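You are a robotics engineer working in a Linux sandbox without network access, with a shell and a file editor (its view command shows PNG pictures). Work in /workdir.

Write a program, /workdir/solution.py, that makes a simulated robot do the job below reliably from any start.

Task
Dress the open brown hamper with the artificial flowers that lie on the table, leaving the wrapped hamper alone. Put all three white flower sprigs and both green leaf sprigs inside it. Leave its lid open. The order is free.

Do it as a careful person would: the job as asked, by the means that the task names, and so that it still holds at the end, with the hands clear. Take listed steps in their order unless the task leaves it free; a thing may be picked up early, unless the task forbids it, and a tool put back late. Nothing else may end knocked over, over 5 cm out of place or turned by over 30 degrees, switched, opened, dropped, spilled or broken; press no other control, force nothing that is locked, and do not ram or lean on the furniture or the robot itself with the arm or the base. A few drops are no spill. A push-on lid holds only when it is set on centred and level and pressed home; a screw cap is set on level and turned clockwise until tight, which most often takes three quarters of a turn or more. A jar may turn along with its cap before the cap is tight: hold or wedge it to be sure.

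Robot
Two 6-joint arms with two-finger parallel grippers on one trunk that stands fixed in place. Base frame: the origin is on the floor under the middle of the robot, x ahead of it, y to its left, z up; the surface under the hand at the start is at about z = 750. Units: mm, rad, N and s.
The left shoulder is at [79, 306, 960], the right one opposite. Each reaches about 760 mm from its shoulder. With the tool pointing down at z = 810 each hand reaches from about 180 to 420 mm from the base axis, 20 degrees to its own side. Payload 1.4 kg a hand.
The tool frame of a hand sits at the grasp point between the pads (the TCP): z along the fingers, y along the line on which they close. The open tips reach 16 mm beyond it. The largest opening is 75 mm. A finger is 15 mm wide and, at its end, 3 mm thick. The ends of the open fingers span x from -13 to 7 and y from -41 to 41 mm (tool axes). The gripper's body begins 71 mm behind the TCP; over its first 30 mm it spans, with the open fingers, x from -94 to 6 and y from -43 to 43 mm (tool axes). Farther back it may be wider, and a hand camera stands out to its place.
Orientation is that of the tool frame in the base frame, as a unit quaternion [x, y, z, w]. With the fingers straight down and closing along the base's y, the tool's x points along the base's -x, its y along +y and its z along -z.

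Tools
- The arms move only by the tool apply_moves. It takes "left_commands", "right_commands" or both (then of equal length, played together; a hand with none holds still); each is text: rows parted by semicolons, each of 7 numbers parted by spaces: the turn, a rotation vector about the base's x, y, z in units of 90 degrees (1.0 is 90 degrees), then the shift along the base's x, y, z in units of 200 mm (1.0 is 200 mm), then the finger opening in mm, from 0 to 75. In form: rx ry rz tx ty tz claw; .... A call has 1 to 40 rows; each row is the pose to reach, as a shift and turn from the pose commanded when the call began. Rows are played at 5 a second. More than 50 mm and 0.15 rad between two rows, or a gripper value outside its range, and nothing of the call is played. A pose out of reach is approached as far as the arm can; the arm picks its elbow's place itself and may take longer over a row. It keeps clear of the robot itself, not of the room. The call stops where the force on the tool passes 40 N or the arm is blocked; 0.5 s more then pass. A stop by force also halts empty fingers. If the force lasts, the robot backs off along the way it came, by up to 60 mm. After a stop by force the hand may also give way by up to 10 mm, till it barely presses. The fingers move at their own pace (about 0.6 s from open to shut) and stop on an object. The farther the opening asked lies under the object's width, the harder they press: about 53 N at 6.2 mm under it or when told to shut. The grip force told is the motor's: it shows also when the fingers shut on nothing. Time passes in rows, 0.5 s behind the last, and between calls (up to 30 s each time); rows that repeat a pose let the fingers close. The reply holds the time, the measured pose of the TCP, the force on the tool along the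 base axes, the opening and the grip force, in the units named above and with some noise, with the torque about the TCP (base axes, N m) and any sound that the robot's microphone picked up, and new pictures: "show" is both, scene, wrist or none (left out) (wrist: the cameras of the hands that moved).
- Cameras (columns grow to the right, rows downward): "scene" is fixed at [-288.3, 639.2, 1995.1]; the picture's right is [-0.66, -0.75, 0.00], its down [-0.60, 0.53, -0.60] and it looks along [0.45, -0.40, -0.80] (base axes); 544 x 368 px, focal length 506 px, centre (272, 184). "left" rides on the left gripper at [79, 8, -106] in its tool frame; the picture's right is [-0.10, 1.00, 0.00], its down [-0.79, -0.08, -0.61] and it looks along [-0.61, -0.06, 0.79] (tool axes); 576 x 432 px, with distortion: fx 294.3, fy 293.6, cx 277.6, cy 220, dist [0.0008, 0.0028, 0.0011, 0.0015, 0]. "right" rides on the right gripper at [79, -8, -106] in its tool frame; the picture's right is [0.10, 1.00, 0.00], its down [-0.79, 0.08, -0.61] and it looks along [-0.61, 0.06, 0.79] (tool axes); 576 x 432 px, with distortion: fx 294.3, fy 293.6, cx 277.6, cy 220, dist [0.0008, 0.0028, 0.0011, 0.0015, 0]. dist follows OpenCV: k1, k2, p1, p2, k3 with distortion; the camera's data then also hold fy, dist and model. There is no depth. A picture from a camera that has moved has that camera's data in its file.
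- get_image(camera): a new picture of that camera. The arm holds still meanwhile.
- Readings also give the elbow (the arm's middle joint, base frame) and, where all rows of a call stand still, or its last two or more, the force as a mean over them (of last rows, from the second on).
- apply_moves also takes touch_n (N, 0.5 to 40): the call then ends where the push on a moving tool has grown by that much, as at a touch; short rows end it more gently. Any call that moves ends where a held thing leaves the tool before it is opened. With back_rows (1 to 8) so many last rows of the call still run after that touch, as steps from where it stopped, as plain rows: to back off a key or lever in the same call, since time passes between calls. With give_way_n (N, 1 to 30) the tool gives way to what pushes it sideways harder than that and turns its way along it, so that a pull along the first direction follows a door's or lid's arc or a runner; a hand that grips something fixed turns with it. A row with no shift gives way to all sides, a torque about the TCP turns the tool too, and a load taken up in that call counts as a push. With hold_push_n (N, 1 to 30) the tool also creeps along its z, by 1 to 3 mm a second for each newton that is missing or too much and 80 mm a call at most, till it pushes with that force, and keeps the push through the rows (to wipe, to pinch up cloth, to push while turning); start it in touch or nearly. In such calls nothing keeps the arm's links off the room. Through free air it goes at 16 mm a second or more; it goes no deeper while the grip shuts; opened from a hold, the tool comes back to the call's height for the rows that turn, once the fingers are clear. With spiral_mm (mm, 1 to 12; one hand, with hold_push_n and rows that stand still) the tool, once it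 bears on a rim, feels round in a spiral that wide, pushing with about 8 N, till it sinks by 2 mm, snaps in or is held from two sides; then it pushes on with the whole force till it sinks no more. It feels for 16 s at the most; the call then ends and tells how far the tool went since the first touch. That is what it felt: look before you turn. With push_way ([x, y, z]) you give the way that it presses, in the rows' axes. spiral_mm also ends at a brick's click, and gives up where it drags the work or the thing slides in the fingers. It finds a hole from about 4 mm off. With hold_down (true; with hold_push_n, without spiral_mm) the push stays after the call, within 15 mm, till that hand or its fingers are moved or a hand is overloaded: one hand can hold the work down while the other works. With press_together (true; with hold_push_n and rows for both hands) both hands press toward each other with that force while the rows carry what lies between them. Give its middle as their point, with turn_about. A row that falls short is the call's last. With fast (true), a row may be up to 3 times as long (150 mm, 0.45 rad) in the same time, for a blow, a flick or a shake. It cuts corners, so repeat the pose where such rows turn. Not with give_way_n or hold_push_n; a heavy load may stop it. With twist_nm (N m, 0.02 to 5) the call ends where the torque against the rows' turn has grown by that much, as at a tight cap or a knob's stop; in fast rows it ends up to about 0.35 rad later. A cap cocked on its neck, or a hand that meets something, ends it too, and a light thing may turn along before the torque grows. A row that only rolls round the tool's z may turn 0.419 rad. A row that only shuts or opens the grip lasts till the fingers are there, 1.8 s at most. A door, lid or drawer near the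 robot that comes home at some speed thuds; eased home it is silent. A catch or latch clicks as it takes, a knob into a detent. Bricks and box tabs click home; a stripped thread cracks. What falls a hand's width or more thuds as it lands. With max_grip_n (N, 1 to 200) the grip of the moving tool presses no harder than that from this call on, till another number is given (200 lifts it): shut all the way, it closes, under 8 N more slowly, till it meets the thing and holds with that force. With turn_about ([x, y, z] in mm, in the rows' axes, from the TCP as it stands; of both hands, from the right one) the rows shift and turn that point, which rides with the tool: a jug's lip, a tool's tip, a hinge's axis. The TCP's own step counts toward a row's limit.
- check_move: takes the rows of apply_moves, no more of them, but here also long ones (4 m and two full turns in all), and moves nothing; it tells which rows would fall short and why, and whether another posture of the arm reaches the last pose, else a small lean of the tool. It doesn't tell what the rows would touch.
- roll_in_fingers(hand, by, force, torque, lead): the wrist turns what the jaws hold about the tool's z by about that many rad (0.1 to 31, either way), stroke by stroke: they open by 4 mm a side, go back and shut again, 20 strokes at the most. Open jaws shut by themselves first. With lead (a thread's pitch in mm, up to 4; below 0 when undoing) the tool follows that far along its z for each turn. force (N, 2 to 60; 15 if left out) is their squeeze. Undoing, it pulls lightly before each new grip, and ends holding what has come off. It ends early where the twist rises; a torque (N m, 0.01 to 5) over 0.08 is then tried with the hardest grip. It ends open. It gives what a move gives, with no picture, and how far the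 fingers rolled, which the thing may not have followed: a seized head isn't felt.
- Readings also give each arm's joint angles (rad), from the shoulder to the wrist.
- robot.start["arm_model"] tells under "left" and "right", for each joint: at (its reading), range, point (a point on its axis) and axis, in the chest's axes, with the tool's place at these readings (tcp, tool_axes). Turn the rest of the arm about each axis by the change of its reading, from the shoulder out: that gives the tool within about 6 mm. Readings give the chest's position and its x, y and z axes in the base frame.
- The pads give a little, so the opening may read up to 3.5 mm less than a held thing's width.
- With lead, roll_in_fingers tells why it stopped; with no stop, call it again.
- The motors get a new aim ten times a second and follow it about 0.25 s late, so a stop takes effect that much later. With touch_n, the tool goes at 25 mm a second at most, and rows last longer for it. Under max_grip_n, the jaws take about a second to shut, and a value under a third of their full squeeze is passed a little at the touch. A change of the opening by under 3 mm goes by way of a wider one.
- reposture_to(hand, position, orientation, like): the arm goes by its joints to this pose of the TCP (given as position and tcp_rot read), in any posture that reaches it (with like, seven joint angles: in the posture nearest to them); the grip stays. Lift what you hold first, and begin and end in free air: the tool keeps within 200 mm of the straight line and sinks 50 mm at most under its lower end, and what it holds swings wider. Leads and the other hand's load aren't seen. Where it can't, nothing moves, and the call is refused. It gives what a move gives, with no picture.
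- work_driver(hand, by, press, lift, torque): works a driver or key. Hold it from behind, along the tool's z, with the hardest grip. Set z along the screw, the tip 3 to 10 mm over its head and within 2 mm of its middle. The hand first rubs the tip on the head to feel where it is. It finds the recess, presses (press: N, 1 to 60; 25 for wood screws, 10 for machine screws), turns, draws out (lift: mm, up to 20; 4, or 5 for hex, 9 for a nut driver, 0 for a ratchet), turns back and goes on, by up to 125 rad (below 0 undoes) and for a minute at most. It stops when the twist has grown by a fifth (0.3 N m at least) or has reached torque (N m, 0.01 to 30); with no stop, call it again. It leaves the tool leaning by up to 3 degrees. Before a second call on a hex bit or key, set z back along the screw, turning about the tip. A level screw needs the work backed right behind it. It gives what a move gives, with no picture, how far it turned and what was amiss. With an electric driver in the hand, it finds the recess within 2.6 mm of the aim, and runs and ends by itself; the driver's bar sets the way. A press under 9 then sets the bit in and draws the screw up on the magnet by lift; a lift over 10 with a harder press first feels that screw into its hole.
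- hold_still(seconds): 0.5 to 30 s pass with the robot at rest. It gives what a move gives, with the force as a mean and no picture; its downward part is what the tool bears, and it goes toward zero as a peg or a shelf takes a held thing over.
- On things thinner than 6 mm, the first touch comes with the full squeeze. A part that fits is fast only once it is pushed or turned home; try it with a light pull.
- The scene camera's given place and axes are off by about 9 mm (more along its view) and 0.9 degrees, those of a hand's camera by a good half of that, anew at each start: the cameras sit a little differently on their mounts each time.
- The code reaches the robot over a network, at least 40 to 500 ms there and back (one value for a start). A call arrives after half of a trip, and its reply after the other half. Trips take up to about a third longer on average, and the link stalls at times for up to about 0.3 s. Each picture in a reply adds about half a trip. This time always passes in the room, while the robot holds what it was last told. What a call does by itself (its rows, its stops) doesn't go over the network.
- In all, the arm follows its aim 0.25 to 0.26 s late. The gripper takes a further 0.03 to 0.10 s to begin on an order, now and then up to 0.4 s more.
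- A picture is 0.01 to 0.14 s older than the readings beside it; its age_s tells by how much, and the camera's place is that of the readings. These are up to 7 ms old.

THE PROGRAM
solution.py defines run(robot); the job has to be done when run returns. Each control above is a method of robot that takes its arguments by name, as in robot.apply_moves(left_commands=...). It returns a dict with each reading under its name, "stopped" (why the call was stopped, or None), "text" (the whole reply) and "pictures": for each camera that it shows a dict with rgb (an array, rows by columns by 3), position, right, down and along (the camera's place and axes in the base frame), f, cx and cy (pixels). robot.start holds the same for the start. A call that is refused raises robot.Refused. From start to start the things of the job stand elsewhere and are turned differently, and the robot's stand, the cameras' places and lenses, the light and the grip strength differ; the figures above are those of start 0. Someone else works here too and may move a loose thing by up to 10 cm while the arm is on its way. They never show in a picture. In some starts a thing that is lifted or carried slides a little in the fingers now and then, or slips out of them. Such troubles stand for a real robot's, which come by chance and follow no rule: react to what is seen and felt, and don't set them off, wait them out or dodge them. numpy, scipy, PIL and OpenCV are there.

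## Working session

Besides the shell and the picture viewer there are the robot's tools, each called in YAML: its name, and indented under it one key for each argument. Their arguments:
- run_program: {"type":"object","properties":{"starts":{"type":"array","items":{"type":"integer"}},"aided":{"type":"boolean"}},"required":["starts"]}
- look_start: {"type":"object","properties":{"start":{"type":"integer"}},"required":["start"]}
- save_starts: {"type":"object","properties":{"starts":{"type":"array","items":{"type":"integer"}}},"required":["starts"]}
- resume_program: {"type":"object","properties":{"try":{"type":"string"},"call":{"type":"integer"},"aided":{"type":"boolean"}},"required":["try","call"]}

Start 0 reads:
time: 0.0
left_position: [378.3, 408.9, 886.0]
left_tcp_rot: [0.004, 1.0, 0.004, 0.001]
left_ft_force: [-0.7, -0.3, 0.1]
left_torque: [0.02, 0.04, 0.01]
left_grip_width: 74.9
left_grasp_force: 0.1
left_joint angles: [-0.288, 0.452, 0.0, 1.646, 1.04, 1.58, -0.297]
left_elbow: [189.9, 338.0, 1198.0]
right_position: [399.2, -301.8, 885.3]
right_tcp_rot: [0.001, 1.0, 0.001, 0.004]
right_ft_force: [0.3, -0.3, -0.2]
right_torque: [0.0, 0.01, 0.0]
right_grip_width: 74.9
right_grasp_force: 0.0
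right_joint angles: [-0.005, 0.466, 0.0, 1.625, 1.04, 1.569, -0.003]
right_elbow: [198.9, -301.0, 1195.9]
chest position: [-0.0, 0.1, 960.0]
chest axes: [[1.0, 0.0, 0.0], [0.0, 1.0, 0.0], [0.0, 0.0, 1.0]]
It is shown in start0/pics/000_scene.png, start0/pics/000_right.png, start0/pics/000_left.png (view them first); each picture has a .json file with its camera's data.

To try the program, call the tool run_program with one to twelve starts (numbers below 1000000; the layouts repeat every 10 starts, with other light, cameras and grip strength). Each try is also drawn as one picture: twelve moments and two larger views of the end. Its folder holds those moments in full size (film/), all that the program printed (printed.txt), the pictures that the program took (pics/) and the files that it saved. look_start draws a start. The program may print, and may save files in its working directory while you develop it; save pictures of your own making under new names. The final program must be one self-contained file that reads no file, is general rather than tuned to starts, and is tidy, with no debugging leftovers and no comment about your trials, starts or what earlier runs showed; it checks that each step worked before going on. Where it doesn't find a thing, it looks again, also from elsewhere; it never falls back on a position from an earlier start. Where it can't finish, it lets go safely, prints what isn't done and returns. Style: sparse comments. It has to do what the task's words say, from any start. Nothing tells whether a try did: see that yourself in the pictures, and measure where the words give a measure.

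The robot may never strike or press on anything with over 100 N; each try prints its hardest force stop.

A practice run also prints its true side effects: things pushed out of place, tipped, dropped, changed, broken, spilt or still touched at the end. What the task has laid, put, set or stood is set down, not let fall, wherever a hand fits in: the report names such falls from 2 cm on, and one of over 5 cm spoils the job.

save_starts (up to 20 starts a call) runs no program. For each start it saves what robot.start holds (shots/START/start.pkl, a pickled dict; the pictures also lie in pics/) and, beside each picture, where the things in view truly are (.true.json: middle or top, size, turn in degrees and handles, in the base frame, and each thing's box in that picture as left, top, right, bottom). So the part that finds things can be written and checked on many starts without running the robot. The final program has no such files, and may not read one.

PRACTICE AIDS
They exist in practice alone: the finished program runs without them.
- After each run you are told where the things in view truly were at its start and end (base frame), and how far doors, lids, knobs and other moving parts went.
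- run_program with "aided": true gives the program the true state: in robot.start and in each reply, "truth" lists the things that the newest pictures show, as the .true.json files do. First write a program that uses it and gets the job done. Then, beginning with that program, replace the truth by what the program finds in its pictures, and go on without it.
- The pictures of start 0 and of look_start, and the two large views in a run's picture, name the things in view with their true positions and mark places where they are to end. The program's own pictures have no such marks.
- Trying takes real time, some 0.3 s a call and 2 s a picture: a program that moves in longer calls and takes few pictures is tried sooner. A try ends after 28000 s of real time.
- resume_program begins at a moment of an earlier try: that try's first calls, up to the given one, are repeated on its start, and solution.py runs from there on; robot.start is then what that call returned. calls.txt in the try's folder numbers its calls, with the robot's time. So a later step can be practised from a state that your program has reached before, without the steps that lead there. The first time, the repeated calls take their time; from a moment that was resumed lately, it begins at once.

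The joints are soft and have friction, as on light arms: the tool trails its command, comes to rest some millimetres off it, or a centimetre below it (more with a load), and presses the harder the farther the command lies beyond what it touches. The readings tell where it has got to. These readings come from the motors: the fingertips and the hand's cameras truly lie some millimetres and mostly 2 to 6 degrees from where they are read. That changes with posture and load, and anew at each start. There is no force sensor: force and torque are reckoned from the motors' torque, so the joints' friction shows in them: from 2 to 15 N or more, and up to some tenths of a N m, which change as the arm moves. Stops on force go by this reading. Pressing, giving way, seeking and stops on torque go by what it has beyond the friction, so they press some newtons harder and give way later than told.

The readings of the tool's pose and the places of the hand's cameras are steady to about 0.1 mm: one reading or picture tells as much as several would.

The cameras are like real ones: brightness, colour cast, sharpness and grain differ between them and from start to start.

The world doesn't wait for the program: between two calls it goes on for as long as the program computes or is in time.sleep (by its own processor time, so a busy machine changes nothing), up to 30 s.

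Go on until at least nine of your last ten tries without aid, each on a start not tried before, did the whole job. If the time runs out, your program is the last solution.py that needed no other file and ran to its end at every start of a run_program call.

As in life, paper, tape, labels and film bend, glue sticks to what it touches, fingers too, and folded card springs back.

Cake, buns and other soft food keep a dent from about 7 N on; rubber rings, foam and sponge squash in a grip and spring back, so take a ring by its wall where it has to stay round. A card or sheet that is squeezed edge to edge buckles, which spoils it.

```bash
cd /workdir && ls -laR . | head -60 && cat start0/pics/*.json; nproc; free -g; python3 -c "import cv2, scipy, numpy; print(cv2.__version__, scipy.__version__, numpy.__version__)"; pip list 2>/dev/null
```

```text
.:
total 16
drwxr-xr-x  4 agent agent 4096 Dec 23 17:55 .
drwxr-xr-x 22 root  root  4096 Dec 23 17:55 ..
drwxr-xr-x  2 agent agent 4096 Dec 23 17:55 pics
drwxr-xr-x  3 agent agent 4096 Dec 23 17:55 start0

./pics:
total 8
drwxr-xr-x 2 agent agent 4096 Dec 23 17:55 .
drwxr-xr-x 4 agent agent 4096 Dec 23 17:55 ..

./start0:
total 12
drwxr-xr-x 3 agent agent 4096 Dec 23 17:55 .
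drwxr-xr-x 4 agent agent 4096 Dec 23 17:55 ..
drwxr-xr-x 2 agent agent 4096 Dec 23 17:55 pics

./start0/pics:
total 1100
drwxr-xr-x 2 agent agent   4096 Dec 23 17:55 .
drwxr-xr-x 3 agent agent   4096 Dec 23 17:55 ..
-rw-r--r-- 1 agent agent    272 Jan  1  1970 000_left.json
-rw-r--r-- 1 agent agent 341448 Jan  1  1970 000_left.png
-rw-r--r-- 1 agent agent    273 Jan  1  1970 000_right.json
-rw-r--r-- 1 agent agent 393709 Jan  1  1970 000_right.png
-rw-r--r-- 1 agent agent    198 Jan  1  1970 000_scene.json
-rw-r--r-- 1 agent agent 361769 Jan  1  1970 000_scene.png
{"position": [299.3, 416.5, 992.3], "right": [0.1063, 0.9943, 0.0079], "down": [0.786, -0.0889, 0.6119], "along": [0.6091, -0.0589, -0.7909], "f": 294.3, "cx": 277.6, "cy": 220.0, "fy": 293.6, "dist": [0.0008, 0.0028, 0.0011, 0.0015, 0], "model": "radial", "age_s": 0.053}{"position": [318.7, -309.9, 992.0], "right": [-0.0964, 0.9954, 0.0006], "down": [0.7821, 0.0754, 0.6186], "along": [0.6157, 0.0602, -0.7857], "f": 294.3, "cx": 277.6, "cy": 220.0, "fy": 293.6, "dist": [0.0008, 0.0028, 0.0011, 0.0015, 0], "model": "radial", "age_s": 0.041}{"position": [-288.3, 639.2, 1995.1], "right": [-0.6627, -0.7489, 0.0], "down": [-0.5968, 0.5281, -0.6041], "along": [0.4524, -0.4004, -0.7969], "f": 505.5, "cx": 272.0, "cy": 184.0, "age_s": 0.033}2
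               total        used        free      shared  buff/cache   available
Mem:               3           0           3           0           0           3
Swap:              0           0           0
4.12.0 1.16.1 2.3.5
```

View /workdir/start0/pics/000_scene.png

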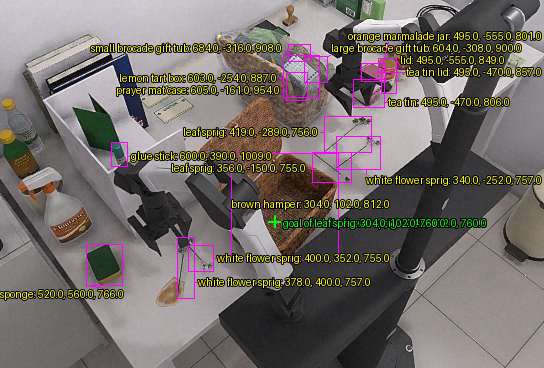

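View /workdir/start0/pics/000_right.png

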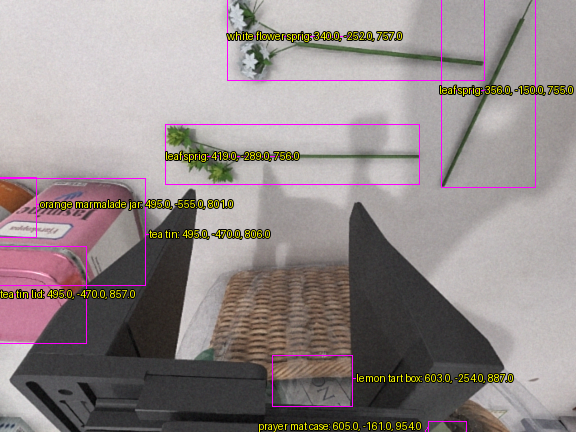

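View /workdir/start0/pics/000_left.png

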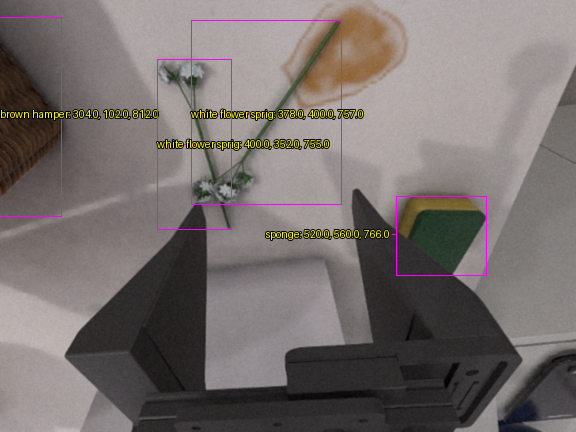

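save_starts:
  starts: [0,1,2,3,4,5,6,7,8,9,10,11,12,13,14,15,16,17,18,19]

```text
shots/0: start.pkl, pics/000_scene.true.json, pics/000_right.true.json, pics/000_left.true.json
shots/1: start.pkl, pics/000_scene.true.json, pics/000_right.true.json, pics/000_left.true.json
shots/2: start.pkl, pics/000_scene.true.json, pics/000_right.true.json, pics/000_left.true.json
shots/3: start.pkl, pics/000_scene.true.json, pics/000_right.true.json, pics/000_left.true.json
shots/4: start.pkl, pics/000_scene.true.json, pics/000_right.true.json, pics/000_left.true.json
shots/5: start.pkl, pics/000_scene.true.json, pics/000_right.true.json, pics/000_left.true.json
shots/6: start.pkl, pics/000_scene.true.json, pics/000_right.true.json, pics/000_left.true.json
shots/7: start.pkl, pics/000_scene.true.json, pics/000_right.true.json, pics/000_left.true.json
shots/8: start.pkl, pics/000_scene.true.json, pics/000_right.true.json, pics/000_left.true.json
shots/9: start.pkl, pics/000_scene.true.json, pics/000_right.true.json, pics/000_left.true.json
shots/10: start.pkl, pics/000_scene.true.json, pics/000_right.true.json, pics/000_left.true.json
shots/11: start.pkl, pics/000_scene.true.json, pics/000_right.true.json, pics/000_left.true.json
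shots/12: start.pkl, pics/000_scene.true.json, pics/000_right.true.json, pics/000_left.true.json
shots/13: start.pkl, pics/000_scene.true.json, pics/000_right.true.json, pics/000_left.true.json
shots/14: start.pkl, pics/000_scene.true.json, pics/000_right.true.json, pics/000_left.true.json
shots/15: start.pkl, pics/000_scene.true.json, pics/000_right.true.json, pics/000_left.true.json
shots/16: start.pkl, pics/000_scene.true.json, pics/000_right.true.json, pics/000_left.true.json
shots/17: start.pkl, pics/000_scene.true.json, pics/000_right.true.json, pics/000_left.true.json
shots/18: start.pkl, pics/000_scene.true.json, pics/000_right.true.json, pics/000_left.true.json
shots/19: start.pkl, pics/000_scene.true.json, pics/000_right.true.json, pics/000_left.true.json
```

```bash
cd /workdir && ls shots/0 shots/0/pics && cat shots/0/pics/000_scene.true.json && python3 -c "
import pickle
d=pickle.load(open('shots/0/start.pkl','rb'))
for k,v in d.items():
    if k=='pictures':
        for c,p in v.items(): print(c,{a:(b if a!='rgb' else b.shape) for a,b in p.items()})
    else: print(k,':',v)
"; which gcc g++ cc clang; python3 --version; python3 -c "import torch" ; python3 -c "import sklearn"; python3 -c "import matplotlib"; python3 -c "import numba"
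```

```text
shots/0:
pics
start.pkl

shots/0/pics:
000_left.json
000_left.png
000_left.true.json
000_right.json
000_right.png
000_right.true.json
000_scene.json
000_scene.png
000_scene.true.json
{"time_s": 0.0, "things": [{"name": "white flower sprig", "centre": [378.0, 400.0, 757.0], "size": [46.0, 32.0, 182.0], "yaw": 48.0, "tilt": 87, "foot_top_z": [730.0, 785.0], "box": [177, 237, 194, 298]}, {"name": "brown hamper", "centre": [304.0, 102.0, 812.0], "size": [194.0, 283.0, 125.0], "yaw": -169.0, "tilt": 0, "foot_top_z": [750.0, 875.0], "box": [231, 153, 338, 260]}, {"name": "white flower sprig", "centre": [400.0, 352.0, 755.0], "size": [30.0, 18.0, 159.0], "yaw": -90.0, "tilt": 88, "foot_top_z": [742.0, 768.0], "box": [188, 245, 213, 271]}, {"name": "white flower sprig", "centre": [340.0, -252.0, 757.0], "size": [47.0, 33.0, 180.0], "yaw": -3.0, "tilt": 87, "foot_top_z": [728.0, 785.0], "box": [336, 136, 380, 169]}, {"name": "leaf sprig", "centre": [356.0, -150.0, 755.0], "size": [19.0, 18.0, 167.0], "yaw": -90.0, "tilt": 88, "foot_top_z": [743.0, 768.0], "box": [312, 152, 351, 182]}, {"name": "leaf sprig", "centre": [419.0, -289.0, 756.0], "size": [49.0, 36.0, 212.0], "yaw": 4.0, "tilt": 87, "foot_top_z": [724.0, 789.0], "box": [324, 116, 371, 152]}, {"name": "tea tin lid", "centre": [495.0, -470.0, 857.0], "size": [82.0, 82.0, 18.0], "yaw": -90.0, "tilt": 0, "foot_top_z": [848.0, 866.0], "box": [361, 63, 385, 81]}, {"name": "large brocade gift tub", "centre": [604.0, -308.0, 900.0], "size": [84.0, 84.0, 35.0], "yaw": 7.0, "tilt": 73, "foot_top_z": [853.0, 947.0], "box": [304, 56, 327, 82]}, {"name": "lemon tart box", "centre": [603.0, -254.0, 887.0], "size": [100.0, 57.0, 152.0], "yaw": 5.0, "tilt": 25, "foot_top_z": [797.0, 977.0], "box": [283, 55, 319, 97]}, {"name":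 "tea tin", "centre": [495.0, -470.0, 806.0], "size": [74.0, 74.0, 113.0], "yaw": -90.0, "tilt": 0, "foot_top_z": [750.0, 863.0], "box": [353, 79, 384, 107]}, {"name": "sponge", "centre": [520.0, 560.0, 766.0], "corners": [[569.0, 582.0, 753.0], [481.0, 597.0, 753.0], [471.0, 538.0, 767.0], [559.0, 523.0, 779.0]], "top_z": 782.0, "box": [86, 244, 122, 285]}, {"name": "prayer mat case", "centre": [605.0, -161.0, 954.0], "size": [182.0, 31.0, 116.0], "yaw": 21.0, "tilt": 28, "foot_top_z": [871.0, 1036.0], "box": [286, 72, 307, 100]}, {"name": "glue stick", "centre": [600.0, 390.0, 1009.0], "size": [25.0, 24.0, 97.0], "yaw": -90.0, "tilt": 0, "foot_top_z": [961.0, 1058.0], "box": [111, 142, 127, 166]}, {"name": "lid", "centre": [495.0, -555.0, 849.0], "size": [61.0, 61.0, 14.0], "yaw": -90.0, "tilt": 0, "foot_top_z": [842.0, 856.0], "box": [378, 58, 396, 72]}, {"name": "orange marmalade jar", "centre": [495.0, -555.0, 801.0], "size": [72.0, 72.0, 103.0], "yaw": -90.0, "tilt": 0, "foot_top_z": [750.0, 853.0], "box": [381, 69, 396, 93]}, {"name": "small brocade gift tub", "centre": [684.0, -316.0, 908.0], "size": [68.0, 68.0, 36.0], "yaw": 8.0, "tilt": 71, "foot_top_z": [869.0, 947.0], "box": [288, 44, 310, 61]}]}stopped : None
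text : time: 0.0
left_position: [378.3, 408.9, 886.0]
left_tcp_rot: [0.004, 1.0, 0.004, 0.001]
left_ft_force: [-0.7, -0.3, 0.1]
left_torque: [0.02, 0.04, 0.01]
left_grip_width: 74.9
left_grasp_force: 0.1
left_joint angles: [-0.288, 0.452, 0.0, 1.646, 1.04, 1.58, -0.297]
left_elbow: [189.9, 338.0, 1198.0]
right_position: [399.2, -301.8, 885.3]
right_tcp_rot: [0.001, 1.0, 0.001, 0.004]
right_ft_force: [0.3, -0.3, -0.2]
right_torque: [0.0, 0.01, 0.0]
right_grip_width: 74.9
right_grasp_force: 0.0
right_joint angles: [-0.005, 0.466, 0.0, 1.625, 1.04, 1.569, -0.003]
right_elbow: [198.9, -301.0, 1195.9]
chest position: [-0.0, 0.1, 960.0]
chest axes: [[1.0, 0.0, 0.0], [0.0, 1.0, 0.0], [0.0, 0.0, 1.0]]
time : 0.0
left_position : [378.3, 408.9, 886.0]
left_tcp_rot : [0.004, 1.0, 0.004, 0.001]
left_ft_force : [-0.7, -0.3, 0.1]
left_torque : [0.02, 0.04, 0.01]
left_grip_width : 74.9
left_grasp_force : 0.1
left_joint angles : [-0.288, 0.452, 0.0, 1.646, 1.04, 1.58, -0.297]
left_elbow : [189.9, 338.0, 1198.0]
right_position : [399.2, -301.8, 885.3]
right_tcp_rot : [0.001, 1.0, 0.001, 0.004]
right_ft_force : [0.3, -0.3, -0.2]
right_torque : [0.0, 0.01, 0.0]
right_grip_width : 74.9
right_grasp_force : 0.0
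right_joint angles : [-0.005, 0.466, 0.0, 1.625, 1.04, 1.569, -0.003]
right_elbow : [198.9, -301.0, 1195.9]
chest position : [-0.0, 0.1, 960.0]
chest axes : [[1.0, 0.0, 0.0], [0.0, 1.0, 0.0], [0.0, 0.0, 1.0]]
scene {'position': array([-288.3,  639.2, 1995.1]), 'right': array([-0.6627, -0.7489,  0.    ]), 'down': array([-0.5968,  0.5281, -0.6041]), 'along': array([ 0.4524, -0.4004, -0.7969]), 'f': 505.5, 'cx': 272.0, 'cy': 184.0, 'age_s': 0.033, 'rgb': (368, 544, 3)}
right {'position': array([ 318.7, -309.9,  992. ]), 'right': array([-9.640e-02,  9.954e-01,  6.000e-04]), 'down': array([0.7821, 0.0754, 0.6186]), 'along': array([ 0.6157,  0.0602, -0.7857]), 'f': 294.3, 'cx': 277.6, 'cy': 220.0, 'fy': 293.6, 'dist': array([0.0008, 0.0028, 0.0011, 0.0015, 0.    ]), 'model': 'radial', 'age_s': 0.041, 'rgb': (432, 576, 3)}
left {'position': array([299.3, 416.5, 992.3]), 'right': array([0.1063, 0.9943, 0.0079]), 'down': array([ 0.786 , -0.0889,  0.6119]), 'along': array([ 0.6091, -0.0589, -0.7909]), 'f': 294.3, 'cx': 277.6, 'cy': 220.0, 'fy': 293.6, 'dist': array([0.0008, 0.0028, 0.0011, 0.0015, 0.    ]), 'model': 'radial', 'age_s': 0.053, 'rgb': (432, 576, 3)}
arm_model : {'left': {'at': [-0.28746, 0.45169, 0.0, 1.64532, 1.04091, 1.57865, -0.29688], 'range': [[-2.58309, 3.01942], [-1.53589, 2.05949], [0.0, 0.0], [0.03491, 3.05433], [-1.53589, 1.53589], [0.03491, 3.10669], [-2.05949, 2.05949]], 'point': [[60.0, 300.0, -40.9], [79.2, 305.6, 0.0], [79.2, 305.6, 0.0], [189.7, 338.3, 237.5], [421.8, 406.9, 166.3], [459.9, 418.2, 92.5], [422.0, 407.3, 57.0]], 'axis': [[0.0, 0.0, -1.0], [-0.2835, 0.959, 0.0], [0.0, 0.0, 0.0], [-0.2835, 0.959, 0.0], [-0.2835, 0.959, 0.0], [0.959, 0.2835, 0.0035], [-0.0011, -0.0086, 1.0]], 'slides': [False, False, False, False, False, False, False], 'tcp':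 [378.2, 408.9, -74.0], 'tool_axes': [[-1.0, 0.0094, -0.0011], [0.0093, 0.9999, 0.0086], [0.0011, 0.0086, -1.0]]}, 'right': {'at': [-0.00541, 0.46635, 0.0, 1.62525, 1.04091, 1.56835, -0.00401], 'range': [[-2.58309, 3.01942], [-1.53589, 2.05949], [0.0, 0.0], [0.03491, 3.05433], [-1.53589, 1.53589], [0.03491, 3.10669], [-2.05949, 2.05949]], 'point': [[60.0, -300.0, -40.9], [80.0, -300.1, 0.0], [80.0, -300.1, 0.0], [198.7, -300.7, 235.8], [441.1, -302.1, 165.9], [481.2, -302.3, 92.3], [442.1, -302.0, 56.6]], 'axis': [[0.0, 0.0, 1.0], [0.0055, 1.0, 0.0], [0.0, 0.0, 0.0], [0.0055, 1.0, 0.0], [0.0055, 1.0, 0.0], [-0.9999, 0.0055, -0.009], [0.009, 0.0024, -1.0]], 'slides': [False, False, False, False, False, False, False], 'tcp': [399.2, -301.6, -74.7], 'tool_axes': [[-1.0, 0.0014, -0.009], [0.0014, 1.0, 0.0025], [0.009, 0.0024, -1.0]]}}
Python 3.13.15which: no gcc in (/usr/local/sbin:/usr/local/bin:/usr/sbin:/usr/bin:/sbin:/bin)
which: no g++ in (/usr/local/sbin:/usr/local/bin:/usr/sbin:/usr/bin:/sbin:/bin)
which: no cc in (/usr/local/sbin:/usr/local/bin:/usr/sbin:/usr/bin:/sbin:/bin)
which: no clang in (/usr/local/sbin:/usr/local/bin:/usr/sbin:/usr/bin:/sbin:/bin)
Traceback (most recent call last):
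  File "<string>", line 1, in <module>
    import torch
ModuleNotFoundError: No module named 'torch'
Traceback (most recent call last):
  File "<string>", line 1, in <module>
    import sklearn
ModuleNotFoundError: No module named 'sklearn'
Traceback (most recent call last):
  File "<string>", line 1, in <module>
    import matplotlib
ModuleNotFoundError: No module named 'matplotlib'
Traceback (most recent call last):
  File "<string>", line 1, in <module>
    import numba
ModuleNotFoundError: No module named 'numba'
```

```bash
cd /workdir && mkdir -p viz && cat > mont.py <<'EOF'
import pickle, numpy as np, cv2, sys
def load(s): return pickle.load(open(f'shots/{s}/start.pkl','rb'))
if __name__=='__main__':
    for s0 in range(0,20,2):
        rows=[]
        for s in (s0,s0+1):
            d=load(s)
            ims=[d['pictures'][c]['rgb'] for c in ('scene','left','right')]
            ims=[cv2.resize(im,(int(im.shape[1]*432/im.shape[0]),432),interpolation=cv2.INTER_CUBIC) for im in ims]
            rows.append(np.hstack(ims))
        cv2.imwrite(f'viz/m{s0}.png',np.vstack(rows)[:,:,::-1])
EOF
python3 mont.py
```

```text
(no output)
```

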